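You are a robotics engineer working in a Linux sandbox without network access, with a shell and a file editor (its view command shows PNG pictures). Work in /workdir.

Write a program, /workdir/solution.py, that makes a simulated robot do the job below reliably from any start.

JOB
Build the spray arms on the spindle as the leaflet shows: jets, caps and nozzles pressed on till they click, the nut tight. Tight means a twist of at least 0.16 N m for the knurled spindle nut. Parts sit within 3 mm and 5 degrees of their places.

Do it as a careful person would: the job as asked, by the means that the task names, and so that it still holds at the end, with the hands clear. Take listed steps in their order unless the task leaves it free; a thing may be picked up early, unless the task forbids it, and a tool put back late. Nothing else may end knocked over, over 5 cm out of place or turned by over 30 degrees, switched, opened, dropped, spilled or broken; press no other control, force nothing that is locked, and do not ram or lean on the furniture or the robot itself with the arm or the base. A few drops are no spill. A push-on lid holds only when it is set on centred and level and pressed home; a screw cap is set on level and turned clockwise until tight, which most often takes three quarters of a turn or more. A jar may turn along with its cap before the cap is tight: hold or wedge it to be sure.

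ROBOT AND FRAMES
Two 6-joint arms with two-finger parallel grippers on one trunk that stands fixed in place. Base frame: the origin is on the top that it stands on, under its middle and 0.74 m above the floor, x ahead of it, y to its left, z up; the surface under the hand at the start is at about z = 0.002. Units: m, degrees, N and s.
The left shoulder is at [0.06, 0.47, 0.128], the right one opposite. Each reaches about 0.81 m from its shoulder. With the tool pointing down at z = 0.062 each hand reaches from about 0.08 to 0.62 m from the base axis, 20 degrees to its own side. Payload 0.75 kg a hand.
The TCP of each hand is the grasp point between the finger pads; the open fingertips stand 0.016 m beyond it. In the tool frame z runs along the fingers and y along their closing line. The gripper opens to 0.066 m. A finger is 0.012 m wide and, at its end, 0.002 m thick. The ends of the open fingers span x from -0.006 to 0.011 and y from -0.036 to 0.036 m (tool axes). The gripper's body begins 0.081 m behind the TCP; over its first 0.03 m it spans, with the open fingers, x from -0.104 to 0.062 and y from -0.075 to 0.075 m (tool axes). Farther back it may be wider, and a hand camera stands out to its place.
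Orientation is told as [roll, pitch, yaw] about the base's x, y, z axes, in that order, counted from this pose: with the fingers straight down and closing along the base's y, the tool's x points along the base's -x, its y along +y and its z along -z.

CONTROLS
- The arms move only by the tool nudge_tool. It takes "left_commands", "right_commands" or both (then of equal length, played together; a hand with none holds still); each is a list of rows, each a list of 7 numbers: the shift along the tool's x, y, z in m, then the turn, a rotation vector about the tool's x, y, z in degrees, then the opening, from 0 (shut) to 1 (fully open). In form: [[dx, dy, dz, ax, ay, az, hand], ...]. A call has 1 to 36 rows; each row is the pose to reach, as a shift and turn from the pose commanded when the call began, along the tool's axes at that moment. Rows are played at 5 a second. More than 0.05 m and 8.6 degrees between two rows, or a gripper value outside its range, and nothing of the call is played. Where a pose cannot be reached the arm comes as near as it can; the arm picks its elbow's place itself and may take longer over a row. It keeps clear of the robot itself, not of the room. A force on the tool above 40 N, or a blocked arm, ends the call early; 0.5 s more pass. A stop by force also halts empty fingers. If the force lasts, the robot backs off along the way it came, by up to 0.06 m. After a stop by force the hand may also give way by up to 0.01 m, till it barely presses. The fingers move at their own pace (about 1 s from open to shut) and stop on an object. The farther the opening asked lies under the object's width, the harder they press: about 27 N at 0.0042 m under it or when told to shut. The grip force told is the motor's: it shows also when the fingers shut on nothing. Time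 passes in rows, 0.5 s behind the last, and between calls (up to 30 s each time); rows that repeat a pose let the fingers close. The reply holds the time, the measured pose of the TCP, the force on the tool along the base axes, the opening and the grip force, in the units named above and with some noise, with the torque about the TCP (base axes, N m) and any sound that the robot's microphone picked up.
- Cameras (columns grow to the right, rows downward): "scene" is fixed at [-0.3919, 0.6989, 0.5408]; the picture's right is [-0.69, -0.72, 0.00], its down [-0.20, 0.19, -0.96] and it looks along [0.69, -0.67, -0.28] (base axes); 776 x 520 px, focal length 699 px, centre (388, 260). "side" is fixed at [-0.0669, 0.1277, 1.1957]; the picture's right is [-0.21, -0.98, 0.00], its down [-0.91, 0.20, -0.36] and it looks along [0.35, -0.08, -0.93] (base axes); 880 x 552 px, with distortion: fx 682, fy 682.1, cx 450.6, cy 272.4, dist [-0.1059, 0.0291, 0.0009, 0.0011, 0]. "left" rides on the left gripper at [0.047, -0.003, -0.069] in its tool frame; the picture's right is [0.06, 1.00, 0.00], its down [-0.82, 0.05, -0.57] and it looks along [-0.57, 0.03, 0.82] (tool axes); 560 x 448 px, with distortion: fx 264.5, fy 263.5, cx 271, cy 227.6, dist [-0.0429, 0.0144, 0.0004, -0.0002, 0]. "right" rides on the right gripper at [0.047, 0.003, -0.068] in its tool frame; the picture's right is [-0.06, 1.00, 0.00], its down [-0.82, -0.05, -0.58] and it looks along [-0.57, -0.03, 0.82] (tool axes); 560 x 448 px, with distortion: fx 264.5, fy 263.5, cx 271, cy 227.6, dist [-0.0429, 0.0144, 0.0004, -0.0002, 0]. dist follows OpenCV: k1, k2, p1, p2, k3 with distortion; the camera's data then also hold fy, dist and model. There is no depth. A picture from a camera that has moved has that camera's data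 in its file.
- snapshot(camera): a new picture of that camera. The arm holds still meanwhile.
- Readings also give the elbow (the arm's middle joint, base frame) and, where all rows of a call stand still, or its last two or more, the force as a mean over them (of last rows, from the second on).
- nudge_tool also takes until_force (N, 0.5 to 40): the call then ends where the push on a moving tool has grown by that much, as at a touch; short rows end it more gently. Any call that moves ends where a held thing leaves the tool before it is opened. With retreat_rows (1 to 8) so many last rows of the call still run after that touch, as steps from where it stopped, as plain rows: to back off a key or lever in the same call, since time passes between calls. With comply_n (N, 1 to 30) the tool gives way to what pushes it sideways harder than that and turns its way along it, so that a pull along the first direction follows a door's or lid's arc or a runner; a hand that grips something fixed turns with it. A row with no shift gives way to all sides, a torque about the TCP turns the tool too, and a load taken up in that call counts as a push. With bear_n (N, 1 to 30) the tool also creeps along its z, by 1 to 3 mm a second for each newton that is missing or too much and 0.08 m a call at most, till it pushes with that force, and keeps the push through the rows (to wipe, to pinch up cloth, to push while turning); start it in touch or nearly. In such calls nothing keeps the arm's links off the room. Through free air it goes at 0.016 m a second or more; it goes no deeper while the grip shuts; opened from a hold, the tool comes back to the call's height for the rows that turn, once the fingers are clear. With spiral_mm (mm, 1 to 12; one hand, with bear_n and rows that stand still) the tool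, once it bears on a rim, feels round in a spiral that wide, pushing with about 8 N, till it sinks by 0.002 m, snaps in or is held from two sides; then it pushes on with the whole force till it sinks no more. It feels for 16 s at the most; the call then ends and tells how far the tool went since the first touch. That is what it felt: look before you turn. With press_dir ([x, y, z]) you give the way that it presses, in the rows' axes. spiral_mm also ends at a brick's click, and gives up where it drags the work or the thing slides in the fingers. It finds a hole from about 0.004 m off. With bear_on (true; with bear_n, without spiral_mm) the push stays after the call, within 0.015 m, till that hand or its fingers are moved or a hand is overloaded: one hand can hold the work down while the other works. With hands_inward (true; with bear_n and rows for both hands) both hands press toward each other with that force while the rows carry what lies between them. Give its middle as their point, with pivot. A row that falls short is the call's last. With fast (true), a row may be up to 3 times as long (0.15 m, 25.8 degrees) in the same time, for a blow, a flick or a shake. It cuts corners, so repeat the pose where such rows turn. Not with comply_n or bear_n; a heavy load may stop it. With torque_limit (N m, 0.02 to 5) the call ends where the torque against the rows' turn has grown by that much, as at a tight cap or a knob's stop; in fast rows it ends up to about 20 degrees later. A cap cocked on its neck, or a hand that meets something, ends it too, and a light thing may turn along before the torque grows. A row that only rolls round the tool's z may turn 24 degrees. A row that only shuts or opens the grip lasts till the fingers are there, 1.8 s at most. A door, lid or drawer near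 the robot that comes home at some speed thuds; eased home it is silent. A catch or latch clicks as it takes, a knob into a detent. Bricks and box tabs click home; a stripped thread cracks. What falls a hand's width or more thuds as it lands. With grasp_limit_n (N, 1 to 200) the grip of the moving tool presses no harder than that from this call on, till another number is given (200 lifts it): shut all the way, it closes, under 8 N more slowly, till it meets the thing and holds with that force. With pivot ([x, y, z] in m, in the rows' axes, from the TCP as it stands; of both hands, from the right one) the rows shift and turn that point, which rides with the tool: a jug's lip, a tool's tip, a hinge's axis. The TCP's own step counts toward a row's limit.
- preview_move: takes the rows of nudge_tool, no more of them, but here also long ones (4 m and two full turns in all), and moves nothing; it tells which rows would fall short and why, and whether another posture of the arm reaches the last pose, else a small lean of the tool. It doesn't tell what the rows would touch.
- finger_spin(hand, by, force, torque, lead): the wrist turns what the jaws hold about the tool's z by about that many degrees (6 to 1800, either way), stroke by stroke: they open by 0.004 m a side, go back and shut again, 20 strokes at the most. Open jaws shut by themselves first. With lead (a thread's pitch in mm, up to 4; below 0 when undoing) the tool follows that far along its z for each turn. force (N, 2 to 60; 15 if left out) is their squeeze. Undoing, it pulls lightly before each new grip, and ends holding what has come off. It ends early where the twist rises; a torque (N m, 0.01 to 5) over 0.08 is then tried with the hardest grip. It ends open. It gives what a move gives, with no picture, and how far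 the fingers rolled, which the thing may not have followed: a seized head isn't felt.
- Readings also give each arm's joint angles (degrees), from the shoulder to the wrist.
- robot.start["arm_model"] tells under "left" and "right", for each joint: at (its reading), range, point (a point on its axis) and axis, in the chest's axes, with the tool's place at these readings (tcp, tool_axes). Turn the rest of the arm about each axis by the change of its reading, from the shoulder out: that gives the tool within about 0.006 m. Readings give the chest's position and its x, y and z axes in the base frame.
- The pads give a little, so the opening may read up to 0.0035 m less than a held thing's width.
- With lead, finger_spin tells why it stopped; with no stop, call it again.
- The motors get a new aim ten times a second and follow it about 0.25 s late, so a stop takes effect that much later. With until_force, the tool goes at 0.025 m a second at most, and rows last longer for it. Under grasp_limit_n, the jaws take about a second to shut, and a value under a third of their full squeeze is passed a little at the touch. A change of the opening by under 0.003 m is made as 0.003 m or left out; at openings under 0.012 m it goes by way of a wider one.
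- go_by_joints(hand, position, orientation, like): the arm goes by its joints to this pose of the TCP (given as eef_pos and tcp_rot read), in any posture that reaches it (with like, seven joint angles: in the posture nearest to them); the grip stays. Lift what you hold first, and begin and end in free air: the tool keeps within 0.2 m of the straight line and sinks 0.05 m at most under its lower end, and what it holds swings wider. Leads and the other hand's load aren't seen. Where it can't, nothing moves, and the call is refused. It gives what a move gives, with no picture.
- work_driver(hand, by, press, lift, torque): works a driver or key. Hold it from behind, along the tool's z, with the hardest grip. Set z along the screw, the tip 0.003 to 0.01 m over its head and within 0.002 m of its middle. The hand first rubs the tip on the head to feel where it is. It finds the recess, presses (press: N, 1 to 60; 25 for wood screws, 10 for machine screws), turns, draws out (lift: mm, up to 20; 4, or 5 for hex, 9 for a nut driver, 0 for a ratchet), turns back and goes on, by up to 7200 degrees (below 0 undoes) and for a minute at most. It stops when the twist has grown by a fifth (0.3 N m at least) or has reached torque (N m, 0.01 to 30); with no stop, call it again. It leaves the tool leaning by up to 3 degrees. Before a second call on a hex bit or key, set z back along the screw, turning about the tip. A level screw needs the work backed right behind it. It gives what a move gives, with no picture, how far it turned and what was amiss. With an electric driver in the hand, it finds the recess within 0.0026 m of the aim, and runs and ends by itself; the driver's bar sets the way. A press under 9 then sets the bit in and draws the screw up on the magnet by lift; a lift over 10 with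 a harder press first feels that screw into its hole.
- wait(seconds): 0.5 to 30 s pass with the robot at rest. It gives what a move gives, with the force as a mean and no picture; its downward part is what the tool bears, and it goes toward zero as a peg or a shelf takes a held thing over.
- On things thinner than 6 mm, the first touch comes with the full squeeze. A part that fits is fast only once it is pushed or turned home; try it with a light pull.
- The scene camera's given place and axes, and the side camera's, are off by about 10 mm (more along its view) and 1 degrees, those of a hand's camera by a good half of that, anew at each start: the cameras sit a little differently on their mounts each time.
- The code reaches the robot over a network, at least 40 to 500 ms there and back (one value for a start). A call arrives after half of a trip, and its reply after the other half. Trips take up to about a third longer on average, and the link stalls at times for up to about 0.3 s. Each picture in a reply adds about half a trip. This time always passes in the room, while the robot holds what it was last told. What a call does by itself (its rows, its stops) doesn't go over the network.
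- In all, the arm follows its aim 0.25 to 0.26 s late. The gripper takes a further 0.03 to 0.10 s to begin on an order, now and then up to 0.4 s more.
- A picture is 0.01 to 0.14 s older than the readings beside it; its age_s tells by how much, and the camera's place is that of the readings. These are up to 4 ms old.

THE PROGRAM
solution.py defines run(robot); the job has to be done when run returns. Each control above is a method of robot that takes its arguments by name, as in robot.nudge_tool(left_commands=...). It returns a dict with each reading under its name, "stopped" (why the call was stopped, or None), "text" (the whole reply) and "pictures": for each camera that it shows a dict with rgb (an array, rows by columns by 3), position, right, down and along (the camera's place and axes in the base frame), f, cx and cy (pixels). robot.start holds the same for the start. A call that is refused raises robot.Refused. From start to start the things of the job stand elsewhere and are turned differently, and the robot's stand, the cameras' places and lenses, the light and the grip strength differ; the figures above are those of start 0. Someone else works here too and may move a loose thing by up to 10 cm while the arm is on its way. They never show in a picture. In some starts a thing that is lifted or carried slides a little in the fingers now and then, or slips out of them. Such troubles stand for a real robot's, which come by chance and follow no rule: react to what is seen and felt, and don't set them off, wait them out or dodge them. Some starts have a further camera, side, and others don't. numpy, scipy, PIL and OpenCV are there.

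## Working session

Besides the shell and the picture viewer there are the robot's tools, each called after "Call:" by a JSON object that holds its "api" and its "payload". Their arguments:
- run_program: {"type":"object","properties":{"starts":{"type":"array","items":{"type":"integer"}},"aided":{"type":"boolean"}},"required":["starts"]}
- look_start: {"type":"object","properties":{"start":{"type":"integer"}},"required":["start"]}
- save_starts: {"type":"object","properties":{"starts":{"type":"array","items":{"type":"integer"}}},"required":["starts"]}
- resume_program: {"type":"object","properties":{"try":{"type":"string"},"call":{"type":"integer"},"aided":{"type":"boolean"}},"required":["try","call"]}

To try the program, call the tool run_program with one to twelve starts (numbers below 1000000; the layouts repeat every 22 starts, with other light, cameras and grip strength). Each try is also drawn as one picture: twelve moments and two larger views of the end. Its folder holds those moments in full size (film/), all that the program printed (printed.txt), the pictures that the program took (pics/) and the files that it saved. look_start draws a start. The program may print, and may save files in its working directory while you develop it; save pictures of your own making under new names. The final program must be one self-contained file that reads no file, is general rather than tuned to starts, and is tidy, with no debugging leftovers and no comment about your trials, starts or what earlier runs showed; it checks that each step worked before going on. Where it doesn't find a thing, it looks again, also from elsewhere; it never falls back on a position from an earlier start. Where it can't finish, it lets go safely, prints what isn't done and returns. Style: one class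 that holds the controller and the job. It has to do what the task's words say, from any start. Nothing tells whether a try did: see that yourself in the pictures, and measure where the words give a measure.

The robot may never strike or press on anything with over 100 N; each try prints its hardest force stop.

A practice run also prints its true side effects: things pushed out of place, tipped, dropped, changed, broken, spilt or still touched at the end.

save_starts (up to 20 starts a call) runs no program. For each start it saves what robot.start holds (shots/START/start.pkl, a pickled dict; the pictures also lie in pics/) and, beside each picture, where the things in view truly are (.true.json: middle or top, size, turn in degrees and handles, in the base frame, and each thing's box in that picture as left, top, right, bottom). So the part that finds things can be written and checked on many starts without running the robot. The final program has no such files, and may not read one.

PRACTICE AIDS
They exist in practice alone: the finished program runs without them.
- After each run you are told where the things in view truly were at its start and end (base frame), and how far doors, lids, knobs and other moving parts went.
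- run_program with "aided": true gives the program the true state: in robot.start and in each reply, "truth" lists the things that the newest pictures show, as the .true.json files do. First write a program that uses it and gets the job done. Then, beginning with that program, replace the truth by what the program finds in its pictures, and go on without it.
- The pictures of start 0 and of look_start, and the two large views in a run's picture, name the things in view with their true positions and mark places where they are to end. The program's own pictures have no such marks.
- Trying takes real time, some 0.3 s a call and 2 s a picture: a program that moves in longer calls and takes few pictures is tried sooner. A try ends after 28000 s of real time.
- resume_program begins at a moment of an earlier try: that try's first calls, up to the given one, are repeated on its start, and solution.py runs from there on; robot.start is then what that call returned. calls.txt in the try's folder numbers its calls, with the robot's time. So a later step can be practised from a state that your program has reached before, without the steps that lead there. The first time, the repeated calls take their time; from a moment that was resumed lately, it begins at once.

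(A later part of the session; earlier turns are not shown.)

```bash
cd /workdir && cat src/8_control.py
```

```text
class Builder:
    """Drives the right arm, finds the parts with its camera and builds them up."""

    def __init__(self, robot):
        self.robot = robot
        self.base, self.offsets, self.flex = np.eye(4), np.zeros(6), np.zeros(6)
        self.lags = np.array([[-0.14, -0.12, -0.94, -0.24, -0.26, -0.2], [0.1, -0.14, -0.08, 0.22, 0.25, 0.18]]) * DEG
        self.opening = FULL_OPENING
        self.clicks = 0
        self.note(robot.start)
        picture = robot.start["pictures"]["right"]
        axes = Rotation.from_matrix(np.array([picture["right"], picture["down"], picture["along"]]).T).as_matrix()
        self.mount = self.told_mount = inverse(self.tool) @ pose(picture["position"], axes)
        self.aim = self.joints
        self.stand, self.held = None, None  # the place of what is held is told in the tool's frame
        self.loose, self.stack, self.fixed, self.planned = [], [], [], []
        self.lost_at, self.failed_grips, self.faults = self.tips, [], []
        self.clutter, self.free_spots = ROBOT_BASES, np.zeros((0, 3))

    # ------------------------------------------------------------ state of the arm

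    def note(self, reply):
        """Take in the readings of a reply."""
        rotation = Rotation.from_euler("xyz", reply["right_tcp_rot"], degrees=True).as_matrix() @ DOWNWARD
        self.joints = joint_angles(pose(reply["right_eef_pos"], rotation))
        self.width = reply["right_gripper_width"]
        self.clicks += sum("snap" in line or "click" in line for line in reply["text"].splitlines() if line.startswith("heard"))
        self.reply = reply

    def true_pose(self, joints):
        return self.base @ chain(joints + self.offsets + self.flex * own_weight(joints))[0]

    def joints_for(self, tool):
        joints = joint_angles(inverse(self.base) @ tool) - self.offsets
        return joints - self.flex * own_weight(joints)

    def reaches(self, tool):
        joints = self.joints_for(tool)
        return np.all(joints > JOINT_RANGE[0]) and np.all(joints < JOINT_RANGE[1])

    @property
    def tool(self):
        return self.true_pose(self.joints)

    @property
    def tips(self):
        return carry(self.tool, TIPS)

    def friction_band(self, joints):
        """How far a joint's aim has to lead for the joint to turn backward, and forward."""
        band = self.lags.copy()
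        band[0, 1] -= 0.28 * DEG * own_weight(joints)[1]
        return band

    # ------------------------------------------------------------ moving

    def rows(self, aims):
        """The rows that lead to these joint aims."""
        shifts = [inverse(chain(self.aim)[0]) @ chain(aim)[0] for aim in aims]
        return np.array([[*shift[:3, 3], *turn_vector(shift[:3, :3]) / DEG, min(self.opening / FULL_OPENING, 1)] for shift in shifts]).tolist()

    def play(self, aims):
        """Lead the motors through these joint aims; False if the robot stopped the move."""
        steps = []
        for before, after in zip([self.aim] + aims, aims):
            step = inverse(chain(before)[0]) @ chain(after)[0]
            count = int(max(np.linalg.norm(step[:3, 3]) / (45 * MM), np.linalg.norm(turn_vector(step[:3, :3])) / (8 * DEG))) + 1
            steps += list(np.linspace(before, after, count + 1)[1:])
        while steps:
            batch, steps = steps[:36], steps[36:]
            self.note(self.robot.nudge_tool(right_commands=self.rows(batch)))
            self.aim = batch[-1]
            stopped = self.reply["stopped"] or "out of reach" in self.reply["text"]
            if self.held and not self.opening and not self.grips():
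                raise Trouble(f"the {self.held.kind.name} has slipped out of the fingers")
            if stopped:
                debug("STOP", stopped, self.reply["right_ft_force"])
                self.relax()
                return False
        return True

    def grips(self):
        return self.width > min(2 * self.held.kind.radius, self.held.kind.height) - 4 * MM

    def relax(self):
        """Set the motors' aim anew, so that the arm rests where it is."""
        self.aim = self.joints + self.friction_band(self.joints).mean(0)
        tool = chain(self.aim)[0]
        angles = Rotation.from_matrix(tool[:3, :3] @ DOWNWARD).as_euler("xyz", degrees=True)
        try:
            self.note(self.robot.go_by_joints(hand="right", position=tool[:3, 3].tolist(), orientation=angles.tolist(),
                                              like=self.reply["right_joint angles"]))
        except self.robot.Refused:
            debug("RELAX REFUSED")
            self.aim = self.joints

    def path(self, start, goal, pace):
        """Joint angles that take the fingers' ends along a straight line, easing in and out."""
        first, last = self.joints_for(start), self.joints_for(goal)
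        ends = carry(start, TIPS), carry(goal, TIPS)
        swing = max(np.abs(last - first).max(), np.linalg.norm(turn_vector(start[:3, :3].T @ goal[:3, :3])))
        count = int(1.25 * max(np.linalg.norm(ends[1] - ends[0]) / pace, swing / (7 * DEG))) + 1
        shares = np.arange(1, count + 1) / count
        result = []
        for share in shares - np.sin(2 * np.pi * shares) / (10 * np.pi):
            rotation = self.true_pose(first + share * (last - first))[:3, :3]
            result.append(self.joints_for(pose(ends[0] + share * (ends[1] - ends[0]) - rotation @ TIPS, rotation)))
        return result

    def move(self, *goals, pace=30 * MM):
        """Go through poses of the tool, leading each joint by what its friction and load take."""
        lead, joints, aims = self.aim - self.joints, self.joints, []
        for start, goal in zip((self.tool,) + goals, goals):
            for ahead in self.path(start, goal, pace):
                change, band = ahead - joints, self.friction_band(ahead)
                lead = lead + np.clip(np.abs(change) / (0.05 * DEG), 0, 1) * (np.where(change > 0, band[1], band[0]) - lead)
                joints = ahead
                aims.append(joints + lead)
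        if not self.play(aims):
            raise Trouble("the hand met something")
        for joint in np.flatnonzero(np.abs(change) > 0.3 * DEG):
            self.lags[int(change[joint] > 0), joint] += 0.1 * np.clip(joints[joint] - self.joints[joint], -0.5 * DEG, 0.5 * DEG)

    def settle(self, goal, within=1.5 * MM, pace=10 * MM):
        """Move, and correct till the fingers' ends are that near their goal."""
        for attempt in range(5):
            self.move(goal, pace=pace)
            gap = np.linalg.norm(self.tips - carry(goal, TIPS))
            if gap < within:
                return
            if attempt == 2:
                self.relax()
        if gap > within + 2.5 * MM:
            raise Trouble("the hand does not get to its place")

    def slopes(self, point):
        """How a point of the tool moves with each joint."""
        return self.base[:3, :3] @ point_slopes(self.joints + self.offsets, point)

    def miss(self, point, goal):
        """By how much a point of the tool would miss a goal if the shoulder alone lowered it."""
        gap, arc = goal - carry(self.tool, point), self.slopes(point)[:, 1]
        return (gap - arc * gap[2] / arc[2])[:2]

    def slacken(self):
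        """Aim waist, shoulder and elbow at where they are, so that their friction holds them."""
        band = self.friction_band(self.joints)
        lead = np.r_[band[:, 0].mean(), band[1, 1] - 0.4 * DEG, band[:, 2].mean()]
        self.play([np.r_[self.joints[:3] + lead, self.aim[3:]]])

    def trim(self, point, goal, within):
        """Bring a point of the tool over a goal with the wrist alone, shaking its joints free of their friction."""
        for _ in range(6):
            gap = self.miss(point, goal)
            if np.linalg.norm(gap) < within:
                return True
            slopes, band = self.slopes(point)[:2, 3:5], self.friction_band(self.joints)
            change = np.linalg.solve(slopes, gap)
            loose = np.r_[0, 0, 0, np.abs(change) * np.linalg.norm(slopes, axis=0) > 0.6 * within, 0]
            rest = np.where(loose, self.joints + band.mean(0) + np.r_[0, 0, 0, change, 0], self.aim)
            rest[1] = min(self.aim[1], self.joints[1] + band[1, 1] - 0.4 * DEG)
            self.play([rest + loose * swing * DEG for swing in (0.55, -0.45, 0.35, -0.27, 0.19, -0.1, 0)])
        return False

    def sink(self, depth):
        """Lower the hand with the shoulder alone, so that it keeps its line; True if something holds it up."""
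        lever, free = -self.slopes(TIPS)[2, 1], self.friction_band(self.joints)[1, 1]
        start, count = max(self.aim[1], self.joints[1] + free - 0.1 * DEG), int(depth / (2.6 * MM)) + 1
        aims = [np.r_[self.aim[0], start + depth * k / count / lever, self.aim[2:]] for k in range(1, count + 1)]
        self.play(aims + aims[-1:])
        return self.aim[1] - self.joints[1] - free > 0.5 * DEG

    def wiggle(self, angle):
        """Lead the fingers' ends round a small circle with the wrist."""
        self.play([self.aim + angle * np.r_[0, 0, 0, np.cos(phase), np.sin(phase), 0] for phase in np.arange(9) * 60 * DEG] + [self.aim])

    def bear(self, line, force):
        """Push with about that force (N) straight down the line through a pose; False if the robot stopped it."""
        joints = self.joints_for(lifted(line, self.tips[2] - carry(line, TIPS)[2]))
        band = self.friction_band(joints)
        aim = joints + band.mean(0) - force * self.slopes(TIPS)[2] / STIFFNESS
        aim[1] += (band[1, 1] - band[0, 1]) / 2
        return self.play([(self.aim + aim) / 2, aim, aim])

    def roll(self, angle, step, **limits):
        """Turn the last joint alone to an angle, by that much a row; False if the twist stopped it."""
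        count = min(int(abs(angle - self.aim[5]) / step) + 1, 36)
        rows = [[0, 0, 0, 0, 0, turned / DEG, min(self.opening / FULL_OPENING, 1)]
                for turned in np.linspace(0, angle - self.aim[5], count + 1)[1:].tolist()]
        self.note(self.robot.nudge_tool(right_commands=rows, **limits))
        self.aim = np.r_[self.aim[:5], angle]
        return not self.reply["stopped"]

    def set_fingers(self, opening):
        self.opening = opening
        self.play([self.aim])

    # ------------------------------------------------------------ looking

    def look(self):
        """A view through the hand's camera, once the arm has come to rest."""
        self.note(self.robot.wait(seconds=0.5))
        picture = self.robot.snapshot(camera="right")["pictures"]["right"]
        rgb = np.ascontiguousarray(picture["rgb"])
        lens = np.array([[picture["f"], 0, picture["cx"]], [0, picture.get("fy", picture["f"]), picture["cy"]], [0, 0, 1]])
        view = SimpleNamespace(rgb=rgb, lab=cv2.cvtColor(rgb.astype(np.float32) / 255, cv2.COLOR_RGB2Lab), lens=lens,
                               dist=np.array(picture.get("dist", np.zeros(5)), float), joints=self.joints, width=self.width)
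        self.placed(view)
        for solid in self.held.shape if self.held else ():
            blot(view.fingers, view, solid, self.tool @ self.held.place)
        view.fingers = cv2.dilate(view.fingers, np.ones((5, 5), np.uint8)) if self.held else view.fingers
        return view

    def placed(self, view):
        """Give a view its camera's place as it is known by now."""
        view.camera, view.fingers = self.true_pose(view.joints) @ self.mount, finger_mask(view, self.mount)
        return view

    def from_hand(self, view):
        """The view, told in the tool's frame."""
        return SimpleNamespace(**{**vars(view), "camera": self.mount, "fingers": finger_mask(view, self.mount)})
```

```bash
cd /workdir && sed -n 1,340p src/9_job.py
```

```text
    def tour(self, stops, turned=0.0):
        """Views from stops of the survey, with the hand turned by some more degrees."""
        views, self.opening = [], FULL_OPENING
        for x, y, z, yaw, lean in stops:
            goal = hand_pose(np.array([x, y, z]), (yaw + turned) * DEG, lean * DEG)
            if self.stand is None:
                self.move(goal)
            else:
                self.travel(self.pulled_in(goal))
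            views.append(self.look())
        return views

    def calibrate(self, views):
        """Find the joints' offsets and the camera's seat with which the views agree; returns the points that they share."""
        matches = matched_rays(views)
        if not matches:
            return np.zeros((0, 3))
        doubt = np.r_[np.array([2, 2, 3, 3, 3, 0.1, 0.1, 0.7, 0.7, 0.7]) * DEG, [8 * MM] * 3]

        def cameras(state):
            state = state * doubt
            self.offsets, self.flex = np.r_[0, state[:5]], np.r_[0, state[5:7], 0, 0, 0]
            self.mount = pose(self.told_mount[:3, 3] + state[10:], turn(state[7:10]) @ self.told_mount[:3, :3])
            return np.array([self.true_pose(view.joints) @ self.mount for view in views])

        state, pixel = np.zeros(len(doubt)), 1 / views[0].lens[0, 0]
        for scale in np.geomspace(30, 0.4, 16):
            gaps = ray_gaps(cameras(state), *matches) / pixel
            slopes = np.array([ray_gaps(cameras(state + 1e-4 * unit), *matches) / pixel - gaps for unit in np.eye(len(state))]).T / 1e-4
            step = 0 * state
            for _ in range(3):
                pull = 1 / (1 + ((gaps + slopes @ step) / scale) ** 2) ** 2 / max(scale, 1) ** 2
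                step = -np.linalg.solve(slopes.T @ (slopes * pull[:, None]) + np.eye(len(state)), slopes.T @ (pull * gaps) + state)
            state += step
        return meeting_points(cameras(state), *matches)

    def get_bearings(self):
        """Calibrate, find the stand and level the frame by it, then find all else."""
        views = []
        for turned in (0, 20, -20):
            views += self.tour(SURVEY, turned)
            points = self.calibrate(views)
            views = [self.placed(view) for view in views]
            found = sightings(views, bench_picture(views, []), STAND, [])
            if len(points) > 1000 and found and found[0][0] > SURE:
                break
        else:
            raise Trouble("the stand is not to be seen")
        place = found[0][1]
        place = fit_shape(nearest_views(views, carry(place, 0.05 * UP), 16), STAND.shape, place, doubts(2, 2, 2, 1, 1), (3, 2, 1.5))[0]
        self.stand = thing(STAND, pose(place[:3, 3] * [1, 1, 0], turn(wrapped(heading(place), np.pi) * UP)))
        self.base = self.stand.place @ inverse(place @ pose(rotation=turn((heading(self.stand.place) - heading(place)) * UP)))
        views = [self.placed(view) for view in views]
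        self.fixed = [self.stand] + leaflet(carry(self.base, points))
        self.planned = [thing(kind, self.on_spindle(seat_height(k), kind.yaw), fitted_shape(kind, kind.fittings))
                        for k, kind in enumerate(STACK) if kind.stubs]
        picture = self.take_stock(views, KINDS)
        self.clutter = np.vstack([ROBOT_BASES, clutter(picture, cloud(self.fixed + self.loose))])
        self.free_spots = plain_cells(picture, self.stand.place[:3, 3])
        debug("stand", self.stand.place, self.offsets / DEG, self.mount[:3, 3] / MM, [kind.name for kind in KINDS if self.missing(kind)].__repr__())

    def missing(self, kind):
        """How many parts of a kind are not accounted for."""
        kinds = [item.kind for item in self.loose + self.stack] + [used for item in self.stack for used in item.fittings.values()]
        return kind.count - sum(other is kind for other in kinds)

    def take_stock(self, views, kinds, fallen=False):
        """Add the missing parts that the views show to the loose things; returns the picture of the bench."""
        covers = self.fixed + self.stack
        picture = bench_picture(views, covers)
        for kind in kinds:
            for score, place in sightings(views, picture, kind, covers, fallen) if self.missing(kind) else ():
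                part = thing(kind, place)
                alone = all(flat_distance(middle(part), middle(other)) > 0.7 * (kind.radius + other.kind.radius) for other in self.loose)
                if score > SURE and alone and self.missing(kind):
                    self.loose.append(part)
                    debug("found", kind.name, score, place)
        return picture

    def search(self, kind):
        """Look for the missing parts of a kind, first where one was last missed, then all over the bench and from other sides."""
        around = sorted(SURVEY, key=lambda stop: flat_distance(stop, self.lost_at))[:7]
        for stops, turned in (([stop for stop in SURVEY if stop in around], 0), (SURVEY, 0), (SURVEY, -35)):
            if self.missing(kind):
                self.take_stock(self.tour(stops, turned), [kind], fallen=True)

    # ------------------------------------------------------------ planning moves

    def obstacles(self, *without):
        return np.vstack([self.clutter, cloud([item for item in self.fixed + self.stack + self.loose
                                               if not any(item is other for other in without)])])

    def room(self, points, tool, opening):
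        """How far arm, hand and load keep from the points at this pose."""
        gap = min(hand_gap(points, tool, opening), forearm_gap(points, self.joints_for(tool)))
        if self.held:
            gap = min(gap, block_gap(carry(inverse(tool @ self.held.place), points), self.held.points.min(0), self.held.points.max(0)))
        return gap

    def pulled_in(self, tool):
        """The pose, shifted toward the shoulder as far as it takes to reach it."""
        inward = (SHOULDER - tool[:3, 3]) * [1, 1, 0]
        poses = (pose(share * inward) @ tool for share in np.arange(0, 0.4, 0.01))
        return next((near for near in poses if self.reaches(near)), tool)

    def at_level(self, tool, level):
        return self.pulled_in(lifted(tool, level - carry(tool, TIPS)[2]))

    def travel(self, goal):
        """Go up, across and down to a pose, no higher than it takes to keep clear."""
        points, opening = self.obstacles(), self.width if self.held else max(self.opening, self.width)
        lowest, upright_gap, routes = max(self.tips[2], carry(goal, TIPS)[2]), 1.0, []
        for level in [lowest] + [level for level in np.arange(0.07, 0.28, 0.025) if level > lowest]:
            ends = [self.at_level(end, level) for end in (self.tool, goal)]
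            way = [ends[0]] + [self.true_pose(joints) for joints in self.path(*ends, 15 * MM)]
            gaps = [self.room(points, tool, opening) for tool in way]
            upright_gap = min(upright_gap, gaps[0], gaps[-1])
            by_base = min(flat_distance(carry(tool, TIPS), SHOULDER) for tool in way) < 0.19
            gap = min(min(gaps), upright_gap + 12 * MM, level - 0.1 if by_base else 1.0)
            routes.append((gap - 0.02 * level, ends))
            if gap > 14 * MM:
                break
        gap, ends = max(routes, key=lambda route: route[0])
        if gap < -5 * MM:
            raise Trouble("there is no free way for the hand")
        stops = [self.tool] + ends + [goal]
        self.move(*[stop for before, stop in zip(stops, stops[1:]) if np.abs(stop - before).max() > 1e-4] or [goal])

    def clear_of_robot(self, way):
        """Whether the robot's own check lets the hand come down through these poses, with a little to spare."""
        inward = min(((base - way[0][:3, 3]) * [1, 1, 0] for base in (SHOULDER, UP)), key=np.linalg.norm)
        if np.linalg.norm(inward) > 0.24:
            return True
        ends = [self.at_level(end, 0.2) for end in (self.tool, way[0])]
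        aims = [self.joints_for(ends[0])] + self.path(*ends, 1.0)[::-1][::3][::-1]
        aims += [self.joints_for(pose(0.04 * inward) @ tool) for tool in way[::-1]]
        return "short" not in self.robot.preview_move(right_commands=self.rows(aims))["text"]

    def best_choice(self, choices, opening, *without):
        """Of (cost, pose of the tool, ...) choices, the cheapest once tight room on the way down counts too; or None."""
        points = self.obstacles(*without)
        queue = sorted((choice[0], k, False) for k, choice in enumerate(choices))
        while queue:
            cost, k, weighed = heapq.heappop(queue)
            way = [lifted(choices[k][1], height * MM) for height in (0, 15, 30, 45)]
            if weighed and self.clear_of_robot(way):
                return cost, *choices[k][1:]
            if not weighed and self.reaches(way[0]) and self.reaches(way[-1]):
                near = points[np.linalg.norm(points - way[0][:3, 3], axis=1) < 0.5]
                gap = min(min(hand_gap(near, step, opening) for step in way), forearm_gap(near, self.joints_for(way[0])))
                failures = sum(np.abs(way[0] - other)[:3].max(0) @ [1, 1, 1, 20] < 0.7 for other in self.failed_grips)
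                if gap > -1 * MM:
                    heapq.heappush(queue, (cost + max(0, 7 - gap / MM) ** 2 + 3 * failures, k, True))
        return None

    def grip_pose(self, part, yaw, lean):
        """The tool's pose for taking a part; the nut is held on the wrist's own axis."""
        rotation, centre = hand_pose(UP, yaw, lean)[:3, :3], middle(part)
        if tilt(part.place) < 45 * DEG:
            centre = carry(part.place, (part.kind.grip + 4 * MM + 2 * MM * abs(np.sin(lean))) * UP)
        return pose(centre - rotation @ (PADS * [part.kind is not NUT, 1, 1]), rotation)

    def plan_grip(self, part):
        """Yaw, lean and opening for taking a part; a fallen one is taken with the lean that helps most to stand it up."""
        kind, axis, upright = part.kind, part.place[:3, 2], tilt(part.place) < 45 * DEG
        yaws = np.arange(-170, 181, 10) * DEG
        if kind.stubs:
            ways = [(heading(part.place) + side, lean * DEG) for side in (-np.pi, 0, np.pi) for lean in range(0, 36, 5)]
        elif upright:
            ways = [(yaw, lean * DEG) for yaw in yaws for lean in (0, 12, 20, 28, 35, 40, 45, -12, -22)]
        else:
            yaws = yaws if tilt(part.place) > 135 * DEG else [np.arctan2(-axis[1], -axis[0])]
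            ways = [(yaw, lean * DEG) for yaw in yaws for lean in (45, 38, 30, 15, 0)]
            ways += [(wrapped(yaw + np.pi), -lean * DEG) for yaw in yaws for lean in (35, 28, 15, 0)]
        choices = [(abs(yaw) / (30 * DEG) + (8 * (lean != 0) + abs(lean) / (3 * DEG) if upright else 45 - abs(lean) / DEG),
                    self.grip_pose(part, yaw, lean), yaw, lean) for yaw, lean in ways]
        plans = []
        for extra, spare in ((0, 16 * MM), (5, 9 * MM)):
            best = None if plans and plans[0][0] < extra else self.best_choice(choices, 2 * kind.radius + spare, part)
            if best:
                plans.append((best[0] + extra, *best[2:], 2 * kind.radius + spare))
        if not plans:
            raise Trouble(f"the {kind.name} is out of reach")
        return min(plans)[1:]

    # ------------------------------------------------------------ taking and setting down

    def forget(self, part):
        self.loose, self.lost_at = [item for item in self.loose if item is not part], middle(part)

    def pick(self, part):
        """Take a loose part, looking at it all the way down."""
        kind = part.kind
        yaw, lean, self.opening = self.plan_grip(part)
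        debug("pick", kind.name, part.place, yaw / DEG, lean / DEG, self.opening / MM)
        self.failed_grips.append(self.grip_pose(part, yaw, lean))
        self.travel(lifted(self.grip_pose(part, yaw, lean), 45 * MM))
        views, covers, doubt = [], self.fixed + self.stack, doubts(1, 1, 1, tilt=2, yaw=1)
        for height, within in ((22 * MM, 2.5 * MM), (0.0, 1.2 * MM), (None, None)):
            views.append(self.look())
            if len(views) == 1:
                place, score = locate(views, kind, part.place, 10 * MM, covers)
            else:
                place, score = fit_shape(views[-1:], kind.shape, part.place, doubt, (3, 2, 1.5), covers)
            debug("  seen", score, place)
            if score < (0.4 if len(views) == 1 else 0.3):
                self.forget(part)
                raise Trouble(f"the {kind.name} is no longer where it was")
            if kind.stubs or 45 * DEG < tilt(place) < 135 * DEG:
                yaw += wrapped(heading(place) - heading(part.place))
            part.place = fit_shape(views, kind.shape, place, doubt, (2, 1.5), covers)[0]
            if height is not None:
                self.settle(lifted(self.grip_pose(part, yaw, lean), height), within)
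        debug("  at grip", (self.tips - carry(self.grip_pose(part, yaw, lean), TIPS)) / MM)
        self.set_fingers(0)
        self.forget(part)
        if abs(self.width - 2 * kind.radius) > 4 * MM:
            raise Trouble(f"the fingers missed the {kind.name}")
        part.home, part.place = part.place, centred_in_fingers(kind, inverse(self.tool) @ part.place)
        part.gripped, part.share = fit_shape([self.from_hand(self.look())], kind.shape, part.place,
                                             doubts(0.7, 0.7, 0.3, tilt=0.7, yaw=2 if kind.stubs else 0.01), (4, 2.5, 1.5, 1.5), pivot=PADS)
        debug("  gripped", part.share, part.gripped[:3, 3] / MM, part.gripped[:3, 2] / DEG, (part.gripped - part.place)[:3, 3] / MM)
        part.place, self.held = part.gripped, part
        self.move(lifted(self.tool, 35 * MM), pace=15 * MM)
        self.check_grip(self.look())
        self.failed_grips.pop()

    def check_grip(self, view):
        """See how the held part sits between the fingers, where it may have slid or tipped."""
        held, view = self.held, self.from_hand(view)
        doubt = np.array([0.15 * MM, 0.7 * MM, 2.5 * MM, 0.5 * DEG, 4 * DEG, (2 if held.kind.stubs else 0.01) * DEG])

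        def fit(angle, slide, across=0):
            start = pose(PADS, turn([0, angle * DEG, 0])) @ pose(np.array([across, 0, slide]) * MM - PADS) @ held.gripped
            place, share = fit_shape([view], held.shape, start, doubt, (5, 3, 2, 1.5), pivot=PADS)
            return share - 0.002 * abs(angle) - 0.004 * np.hypot(slide, 3 * across), place

        share, place = fit(0, 0)
        if share < 0.8 * held.share:
            fits = [fit(angle, slide) for angle in (0, -10, 10, -22, 22, -36, 36) for slide in (0, 3, -3, 6, -6, 9, -9)]
            fits += [fit(0, slide, across) for slide in (0, 3) for across in (-3, -1.5, 1.5, 3)]
            share, place = max(fits, key=lambda result: result[0])
            debug("  SHIFT", share, (place[:3, 3] - held.gripped[:3, 3]) / MM, place[:3, 2] / DEG)
            if share < 0.3:
                raise Trouble(f"the {held.kind.name} does not sit right in the fingers")
        held.place = place
        debug("  held", share, held.place[:3, 3] / MM, held.place[:3, 2] / DEG, self.width / MM)

    def sits_straight(self):
        held = self.held
        return bool(held.kind.stubs) or (tilt(pose(rotation=DOWNWARD) @ held.place) < 5.5 * DEG
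                                         and abs(held.place[2, 3] - TIPS[2] - held.kind.grip - 0.5 * MM) < 3.5 * MM)

    def expect_straight(self, view):
        self.check_grip(view)
        if not self.sits_straight():
            raise Trouble(f"the {self.held.kind.name} has shifted in the fingers")

    def holding_at(self, place):
        """The tool's pose that gives the held part this place."""
        return place @ inverse(self.held.place)

    def let_go(self, spare):
        part, self.held = self.held, None
        self.set_fingers(min(self.width + spare, FULL_OPENING))
        part.place = self.tool @ part.place
        return part

    def ways_to_set_down(self):
        """For one free spot after the other, the (cost, pose of the tool) choices that leave the held part there."""
        held = self.held
        if held.kind.stubs:
            yield [(0, self.holding_at(held.home @ pose(0.5 * MM * UP, turn(side * UP)))) for side in (0, np.pi)]
            return
        points = np.vstack([self.obstacles(), cloud(self.planned)])
        spots = self.free_spots[cKDTree(points[:, :2]).query(self.free_spots[:, :2])[0] > held.kind.radius + 25 * MM]
        spots = sorted(spots, key=lambda spot: flat_distance(spot, self.tips) + 2 * abs(flat_distance(spot, SHOULDER) - 0.35))
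        slant = np.arctan2(-held.place[0, 2], -held.place[2, 2])
        lean = np.clip(slant if abs(slant) < 100 * DEG else slant - np.sign(slant) * np.pi / 2, -32 * DEG, 42 * DEG)
        for spot in spots[::4]:
            if self.reaches(hand_pose(spot + 0.05 * UP)) and hand_gap(points, hand_pose(spot), 2 * held.kind.radius + 16 * MM) > 12 * MM:
                choices = []
                for yaw in np.arange(-90, 151, 30) * DEG:
                    tool = hand_pose(spot, yaw, lean)
                    part = carry(tool @ held.place, held.points)
                    lowest = min(part[:, 2].min(), carry(tool, TIPS + [[-5 * MM, 0, 0], [5 * MM, 0, 0]])[:, 2].min() - 1 * MM)
                    choices.append((abs(yaw), pose([*(spot - part.mean(0))[:2], 0.5 * MM - lowest]) @ tool))
                yield choices

    def set_down(self):
        """Leave the held part on a free spot of the mat, as upright as the hand can."""
        kind = self.held.kind
        bests = (self.best_choice(choices, self.width + 12 * MM) for choices in self.ways_to_set_down())
        tool = next((best[1] for best in bests if best and (best[0] < 3 or kind.stubs)), None)
        if tool is None:
            raise Trouble(f"there is no free spot for the {kind.name}")
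        debug("set down", tool @ self.held.place, tool)
        self.travel(lifted(tool, 25 * MM))
        self.settle(lifted(tool, 6 * MM))
        self.move(tool, pace=3 * MM)
        part = self.let_go(12 * MM)
        self.lost_at = middle(part)
        self.move(lifted(self.tool, 40 * MM), pace=15 * MM)
        spot, view = middle(part) * [1, 1, 0], self.look()
        ways = [pose(spot, turn(heading(part.place) * UP))] + (ways_to_lie(kind, spot) if tilt(part.place) > 10 * DEG else [])
        part.place, score = max((locate([view], kind, way, 12 * MM, []) for way in ways), key=lambda result: result[1])
        debug("  left", score, part.place)
        if score > 0.4:
            self.loose.append(part)

    def fetch(self, kind):
        """Get a part of that kind into the hand, sitting straight in the fingers."""
        for _ in range(5):
            self.search(kind)
            parts = [item for item in self.loose if item.kind is kind]
            if not parts:
                raise Trouble(f"no {kind.name} is to be seen")
            self.pick(parts[-1])
            if self.sits_straight():
                return
            self.set_down()
        raise Trouble(f"the {kind.name} will not sit straight in the fingers")

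    def make_room(self):
        """Move aside the parts that the hand could no longer take straight once the arms are on the spindle."""
        for part in list(self.loose):
            points = cloud([self.stand] + self.planned[:1 + (part.kind in (NOZZLE, WASHER, NUT))])
            tools = (self.grip_pose(part, yaw * DEG, 0.0) for yaw in range(-120, 181, 20))
            if not part.kind.stubs and all(hand_gap(points, tool, 2 * part.kind.radius + 16 * MM) < 10 * MM for tool in tools):
                self.pick(part)
                self.set_down()

    # ------------------------------------------------------------ building

    def on_spindle(self, height, yaw=0.0):
        return self.stand.place @ pose(height * UP, turn(yaw * UP))

    def mounted(self, kind):
        return next(item for item in self.stack if item.kind is kind)
```

```bash
cd /workdir && sed -n 340,680p src/9_job.py
```

```text
        return next(item for item in self.stack if item.kind is kind)

    def thread(self, kind):
        """Slide a part down the spindle onto the stack."""
        seat = seat_height(len(self.stack))
        self.fetch(kind)
        yaws = [yaw for yaw in (kind.yaw, kind.yaw - np.pi) if self.reaches(self.holding_at(self.on_spindle(SPINDLE_TOP + 30 * MM, yaw)))]
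        if not yaws:
            raise Trouble(f"the {kind.name} sits too slanted in the fingers")
        yaw = yaws[0]
        self.travel(self.holding_at(self.on_spindle(SPINDLE_TOP + 18 * MM, yaw)))
        for height, within in ((9 * MM, 2 * MM), (4 * MM, 0.9 * MM)):
            self.check_grip(self.look())
            self.settle(self.holding_at(self.on_spindle(SPINDLE_TOP + height, yaw)), within)
        tips_over_foot = self.tips[2] - (self.tool @ self.held.place)[2, 3]
        lowest = max(seat + 3 * MM, SPINDLE_TOP - 83 * MM - tips_over_foot)
        for height in [height for height in (SPINDLE_TOP - 8 * MM, SHAFT_TOP - 9 * MM) if height > lowest] + [lowest]:
            self.move(self.holding_at(self.on_spindle(height, yaw)), pace=8 * MM)
            debug("  down", ((self.tool @ self.held.place)[:3, 3] - self.on_spindle(height)[:3, 3]) / MM, self.reply["right_ft_force"])
            if (self.tool @ self.held.place)[2, 3] > height + 5 * MM:
                raise Trouble(f"the {kind.name} catches on the spindle")
        part = self.let_go(13 * MM)
        self.lost_at = middle(part)
        self.move(lifted(self.tool, SPINDLE_TOP + 20 * MM - self.tips[2]), pace=20 * MM)
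        for side in (0, 50, -50):
            if side:
                self.travel(hand_pose(self.on_spindle(SPINDLE_TOP + 25 * MM)[:3, 3], side * DEG))
            place, share = fit_shape([self.look()], kind.shape, self.on_spindle(seat, yaw),
                                     doubts(0.7, 0.7, 2, yaw=3 if kind.stubs else 0.01), (5, 3, 2, 1.5), self.fixed + self.stack)
            debug("  on spindle", share, (place[:3, 3] - self.on_spindle(seat)[:3, 3]) / MM, heading(place) / DEG)
            if share > 0.4 and place[2, 3] < seat + 4 * MM:
                part.place = self.on_spindle(seat, heading(place) - heading(self.stand.place))
                self.stack.append(part)
                return
        raise Trouble(f"the {kind.name} is not on its seat")

    def track(self, arm, view, load=None):
        """Follow a mounted arm's turn in a view, with the stub at load pressed on; returns its exact place."""
        covers = [self.stand] + [item for item in self.stack if item is not arm]
        start, doubt = (arm.place, doubts(0.6, 0.6, 0.4, 0.3, 1)) if load is None else (pressed(arm, load), doubts(0.6, 0.6, 0.4, 1, 1))
        for span in (12 * DEG, 90 * DEG):
            place, share = fit_shape([view], arm.shape, swing_shape(view, arm.shape, start, span, covers), doubt, (2.5, 2, 1.5), covers)
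            debug("  track", share, place)
            if share > (0.55 if span < 45 * DEG else 0.35):
                arm.place = pose(arm.place[:3, 3], turn(heading(place) * UP))
                return place
        raise Trouble(f"the {arm.kind.name} is not to be seen on the spindle")

    def skew(self, arm):
        """By how much a mounted arm is turned from the leaflet's direction."""
        return wrapped(heading(arm.place) - heading(self.stand.place) - arm.kind.yaw, np.pi)

    def fit_out(self, arm, fittings):
        vars(arm).update(vars(thing(arm.kind, arm.place, fitted_shape(arm.kind, fittings))), fittings=fittings)

    def lower(self, goal, point, depth):
        """Lower the hand through a pose, a point of it true to its line, and on by depth or more; True if something holds it up."""
        joints, target = self.joints_for(goal), carry(goal, point)
        joints[1] += 11 * MM / self.slopes(TIPS)[2, 1]
        self.settle(self.true_pose(joints), 2 * MM)
        self.slacken()
        self.trim(point, target, 0.45 * MM)
        debug("  miss", self.miss(point, target) / MM)
        held_up = self.sink(carry(self.tool, point)[2] - target[2] + depth)
        for _ in range(12):
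            debug("  sink", (carry(self.tool, point) - target) / MM, held_up, self.reply["right_ft_force"][2])
            if held_up or carry(self.tool, point)[2] < target[2] - depth - 9 * MM:
                break
            held_up = self.sink(2 * MM)
        return held_up

    def work_in(self, point, level):
        """Wiggle while a point of the tool is held up above a level."""
        for angle in (0.4, 0.55):
            if carry(self.tool, point)[2] > level:
                self.wiggle(angle * DEG)
                debug("  wiggle", (carry(self.tool, point)[2] - level) / MM)

    def bear_till_click(self, most, travel):
        """Push harder step by step, up to a force and a travel, then ease off; True if it clicked."""
        clicks, line = self.clicks, self.tool
        for force in range(6, most + 1, 4):
            going = self.bear(line, force) and self.tips[2] > carry(line, TIPS)[2] - travel
            debug("  bear", force, self.tips / MM, self.reply["right_ft_force"][2], self.clicks - clicks)
            if self.clicks > clicks or not going:
                break
        self.bear(line, -2)
        return self.clicks > clicks

    def over_stub(self, arm, y, quarter, top=None):
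        """The place of a part with its foot on a stub's top, leaning as the arm will under it, and turned by quarter."""
        top = carry(arm.place, [0, y, arm.kind.stub_top]) if top is None else top
        return pose(top, pressed(arm, y)[:3, :3] @ turn(quarter * UP))

    def way_to_press(self, arm, y, tool_for, opening):
        """How to turn the hand from an arm's direction for a press: if there is room, so that the fingers close along the arm."""
        ways = [(quarter, tool_for(lifted(self.over_stub(arm, y, quarter), -10 * MM))) for quarter in np.array([0, 90, 180, -90]) * DEG]
        choices = [(4 * abs(np.sin(quarter)) + abs(heading(tool) - 10 * DEG), tool, quarter) for quarter, tool in ways]
        best = self.best_choice(choices, opening, arm)
        if not best:
            raise Trouble(f"there is no room for the hand over the {arm.kind.name}")
        return best[2]

    def seen_on_stub(self, arm, y):
        """How far aside from a stub's top, how deep below it and how much tilted the held part is seen to be."""
        view = self.look()
        self.check_grip(view)
        place = inverse(self.track(arm, view, y) @ pose([0, y, arm.kind.stub_top])) @ self.tool @ self.held.place
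        debug("  on stub", place[:3, 3] / MM, tilt(place) / DEG)
        return np.hypot(*place[:2, 3]), -place[2, 3], tilt(place)

    def set_on_stub(self, arm, y):
        """Lower the held part onto a stub, till it is seen to have gone over it."""
        quarter, clicks, aside = self.way_to_press(arm, y, self.holding_at, self.width + 7 * MM), self.clicks, pose([12 * MM, 0, 16 * MM])
        debug("press", self.held.kind.name, y / MM, quarter / DEG)
        self.travel(self.holding_at(self.over_stub(arm, y, quarter) @ aside))
        for _ in range(6):
            view = self.look()
            self.expect_straight(view)
            place, share = fit_shape([view], arm.kind.stubs[y], self.track(arm, view), doubts(0.4, 0.4, 0.05), (2, 1.5, 1.5))
            top, loaded = (carry(frame, [0, y, arm.kind.stub_top])[2] for frame in (arm.place, pressed(arm, y)))
            goal = self.over_stub(arm, y, quarter, [*carry(place, [0, y, arm.kind.stub_top])[:2], top])
            debug("  stub", share, carry(place, [0, y, arm.kind.stub_top]) / MM, top / MM)
            foot = self.held.place[:3, 3]
            if self.lower(self.holding_at(goal), foot, top - loaded + 3 * MM) and self.clicks == clicks:
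                self.work_in(foot, loaded - 2.5 * MM)
                off, depth, lean = self.seen_on_stub(arm, y)
                if lean < 9 * DEG and off < (2.5 if depth > 2.5 * MM else 1.2) * MM:
                    return
            if self.clicks > clicks:
                return
            debug("  MISSED")
            self.move(lifted(self.tool, 20 * MM), self.holding_at(goal @ aside), pace=8 * MM)
        raise Trouble(f"the {self.held.kind.name} does not go onto its stub")

    def press(self, arm_kind, y):
        """Press the leaflet's part onto a stub of an arm till it clicks."""
        arm, kind = self.mounted(arm_kind), arm_kind.fittings[y]
        if y not in arm.fittings:
            if abs(self.skew(arm)) > 7 * DEG:
                self.align(arm_kind, 4 * DEG)
            self.fetch(kind)
            clicks = self.clicks
            self.set_on_stub(arm, y)
            clicked = self.clicks > clicks or self.bear_till_click(26, 4.5 * MM)
            if not clicked:
                off, depth, lean = self.seen_on_stub(arm, y)
                if off > 2.5 * MM or depth < 1 * MM or lean > 10 * DEG:
                    raise Trouble(f"the {kind.name} jams on its stub")
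            self.let_go(7 * MM)
            self.fit_out(arm, {**arm.fittings, y: kind})
            self.move(lifted(self.tool, 35 * MM), pace=12 * MM)
            if clicked:
                return
        if not any(self.press_on_top(arm, y) for _ in range(3)):
            self.faults.append(f"a {kind.name} has not been heard to click")

    def press_on_top(self, arm, y):
        """Press a part that sits on its stub home with the shut fingers; True if it clicked."""
        kind, self.opening = arm.fittings[y], 0

        def tool_for(place):
            return place @ hand_pose((kind.height - 4 * MM) * UP)

        quarter = self.way_to_press(arm, y, tool_for, 0)
        self.travel(tool_for(self.over_stub(arm, y, quarter) @ pose([12 * MM, 0, 18 * MM])))
        view = self.look()
        place, share = fit_shape([view], kind.shape, self.track(arm, view) @ pose([0, y, arm.kind.bar.z1 + 3 * MM]),
                                 doubts(0.4, 0.4, 2.5, tilt=2), (5, 3, 2, 1.5))
        debug("top", kind.name, y / MM, quarter / DEG, share, colour_share([view], kind, place), (inverse(arm.place) @ place)[:3, 3] / MM, place)
        if share < 0.3 or colour_share([view], kind, place) < 0.2:
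            self.fit_out(arm, {other: part for other, part in arm.fittings.items() if other != y})
            self.lost_at = place[:3, 3]
            raise Trouble(f"the {kind.name} has come off its stub")
        clicks, top = self.clicks, carry(place, kind.height * UP)
        if self.lower(self.over_stub(arm, y, quarter, top) @ hand_pose(0 * UP), TIPS, abs(y) * arm.kind.sag) and self.clicks == clicks:
            self.bear_till_click(34, 7 * MM)
        self.move(lifted(self.tool, 25 * MM), pace=12 * MM)
        return self.clicks > clicks

    def align(self, kind, within=1.8 * DEG):
        """Turn an arm to the leaflet's direction, with the fingers astride it."""
        arm, width = self.mounted(kind), 2 * kind.bar.a

        def astride(side, quarter, turned):
            place = arm.place @ pose(rotation=turn(-turned * UP))
            return hand_pose(carry(place, [0, side * 0.68 * kind.bar.b, 0.4 * kind.bar.z1]), heading(place) + quarter)

        for _ in range(5):
            self.opening = FULL_OPENING
            self.travel(hand_pose(carry(self.stand.place, [-0.02, 0, SPINDLE_TOP + 50 * MM])))
            self.track(arm, self.look())
            error = self.skew(arm)
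            debug("align", kind.name, error / DEG)
            if abs(error) < within:
                return
            error = np.clip(error, -30 * DEG, 30 * DEG)
            ways = [(side, quarter) for side in (-1, 1) for quarter in (-np.pi / 2, np.pi / 2) if self.reaches(astride(side, quarter, error))]
            best = self.best_choice([(0, astride(*way, 0), way) for way in ways], width + 14 * MM, arm)
            if not best:
                break
            _, tool, way = best
            self.opening = width + 14 * MM
            self.travel(lifted(tool, 40 * MM))
            self.settle(tool)
            self.set_fingers(width + 1.5 * MM)
            self.move(*[astride(*way, turned) for turned in np.linspace(0, error, int(abs(error) / (8 * DEG)) + 2)[1:]], pace=4 * MM)
            self.settle(astride(*way, error), 1 * MM, 3 * MM)
            self.set_fingers(width + 14 * MM)
            arm.place = arm.place @ pose(rotation=turn(-error * UP))
            self.move(lifted(self.tool, 40 * MM), pace=12 * MM)
        raise Trouble(f"the {kind.name} is not in line")

    def set_nut(self):
        """Set the nut level on the thread and start it."""
        self.fetch(NUT)
        self.travel(self.holding_at(self.on_spindle(SPINDLE_TOP + 15 * MM)))
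        self.expect_straight(self.look())
        foot = self.held.place[:3, 3]
        held_up = self.lower(self.holding_at(self.on_spindle(SPINDLE_TOP)), foot, 3 * MM)
        self.work_in(foot, SPINDLE_TOP - 3 * MM)
        if not held_up or carry(self.tool, foot)[2] > SPINDLE_TOP - 2.5 * MM:
            raise Trouble("the spindle nut does not go onto the thread")
        self.roll(165 * DEG, 15 * DEG, torque_limit=0.22)
        self.relax()
        self.stack.append(self.let_go(12 * MM))

    def grip_nut(self):
        """Wind the wrist back and take the nut on the spindle anew; returns its height."""
        nut = self.stack[-1]
        self.opening = 2 * NUT.radius + 12 * MM
        if flat_distance(self.tips, middle(nut)) > 10 * MM:
            self.travel(lifted(self.grip_pose(nut, 0.0, 0.0), 30 * MM))
        for angle in (-150, -90, -150):
            self.roll(angle * DEG, 22 * DEG)
            place, share = fit_shape([self.look()], NUT.shape, self.on_spindle(nut.place[2, 3]), doubts(1, 1, 2), (6, 4, 2, 1.5))
            debug("  nut", share, place)
            if share > 0.4:
                nut.place = place
                self.settle(self.grip_pose(nut, heading(self.tool), 0.0), 1.2 * MM)
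                self.set_fingers(0)
                return place[2, 3]
        self.lost_at = middle(self.stack.pop())
        raise Trouble("the spindle nut is not to be seen on the spindle")

    def twist_tight(self):
        """Twist on in small steps; True if the nut takes a firm twist twice running."""
        self.relax()
        firm = 0
        while self.aim[5] < 168 * DEG and firm < 2:
            self.roll(self.aim[5] + 3 * DEG, 5 * DEG)
            firm = firm + 1 if self.reply["right_torque"][2] > 0.36 else 0
            debug("  twist", self.joints[5] / DEG, (self.aim[5] - self.joints[5]) / DEG, self.reply["right_torque"][2])
        return firm == 2

    def take_nut_off(self):
        self.note(self.robot.finger_spin(hand="right", by=-720, force=25, lead=-1.25))
        self.opening = 0
        self.relax()
        self.set_fingers(0)
        nut = self.stack.pop()
        nut.place = nut.gripped = centred_in_fingers(NUT, inverse(self.tool) @ nut.place)
        self.held = nut

    def screw_nut(self):
        """Turn the nut on, stroke by stroke, till it stands on the shaft's shoulder and takes the twist."""
        if self.missing(NUT) or self.stack[-1].kind is not NUT:
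            self.set_nut()
        heights = []
        for _ in range(16):
            heights.append(self.grip_nut())
            low = heights[-1] < max(SHAFT_TOP + 3 * MM, heights[0] - 4 * MM)
            if not low and len(heights) > 3 and heights[-4] - heights[-1] < 1 * MM:
                self.take_nut_off()
                raise Trouble("the spindle nut does not run down the thread")
            free = self.roll(150 * DEG, (9 if low else 20) * DEG, torque_limit=0.18) and self.reply["right_torque"][2] < 0.2
            debug("  stroke", free, self.joints[5] / DEG, self.reply["right_torque"][2])
            tight = low and not free and self.twist_tight()
            self.relax()
            self.set_fingers(2 * NUT.radius + 12 * MM)
            if tight:
                self.move(lifted(self.tool, 45 * MM), pace=15 * MM)
                return
        raise Trouble("the spindle nut does not get tight")

    # ------------------------------------------------------------ the job

    def steps(self):
        """The leaflet's steps, each with its name."""
        steps = [("find the stand and the parts", self.get_bearings), ("make room for the arms", self.make_room)]
        for kind in STACK:
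            steps.append((f"put a {kind.name} on the spindle", partial(self.thread, kind)))
            if kind.stubs:
                steps += [(f"press a {part.name} onto the {kind.name}", partial(self.press, kind, y)) for y, part in kind.fittings.items()]
        steps.append(("screw the nut tight", self.screw_nut))
        return steps + [(f"line up the {kind.name}", partial(self.align, kind)) for kind in (WASH_ARM, RINSE_ARM)]

    def back_off(self):
        """Get the hand up and empty."""
        self.relax()
        if self.held and not self.grips():
            self.lost_at, self.held = self.tips, None
        if not self.held:
            self.set_fingers(min(self.width + 10 * MM, FULL_OPENING))
        by_spindle = self.stand is not None and flat_distance(self.tips, self.stand.place[:3, 3]) < 30 * MM
        self.move(self.at_level(self.tool, max(self.tips[2] + 30 * MM, by_spindle * (SPINDLE_TOP + 45 * MM))), pace=12 * MM)
        if self.held:
            self.set_down()

    def attempt(self, step, tries=8):
        """Do a step, backing off and trying again after a trouble; True if it worked."""
        for tried in range(tries):
            try:
                if tried:
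                    self.back_off()
                step()
                return True
            except (Trouble, self.robot.Refused) as trouble:
                print(f"Trouble: {trouble}")
                debug("TROUBLE", trouble)
        return False

    def withdraw(self):
        if self.held:
            self.back_off()
        if self.stand:
            self.travel(hand_pose(np.array([0.28, -0.44, 0.26])))

    def build(self):
        self.relax()
        steps = self.steps()
        while steps and self.attempt(steps[0][1]):
            steps.pop(0)
        self.attempt(self.withdraw, 3)
        left = self.faults + [name for name, _ in steps]
        print("Not done: " + "; ".join(left) if left else "The spray arms are built.")


def run(robot):
    Builder(robot).build()
```

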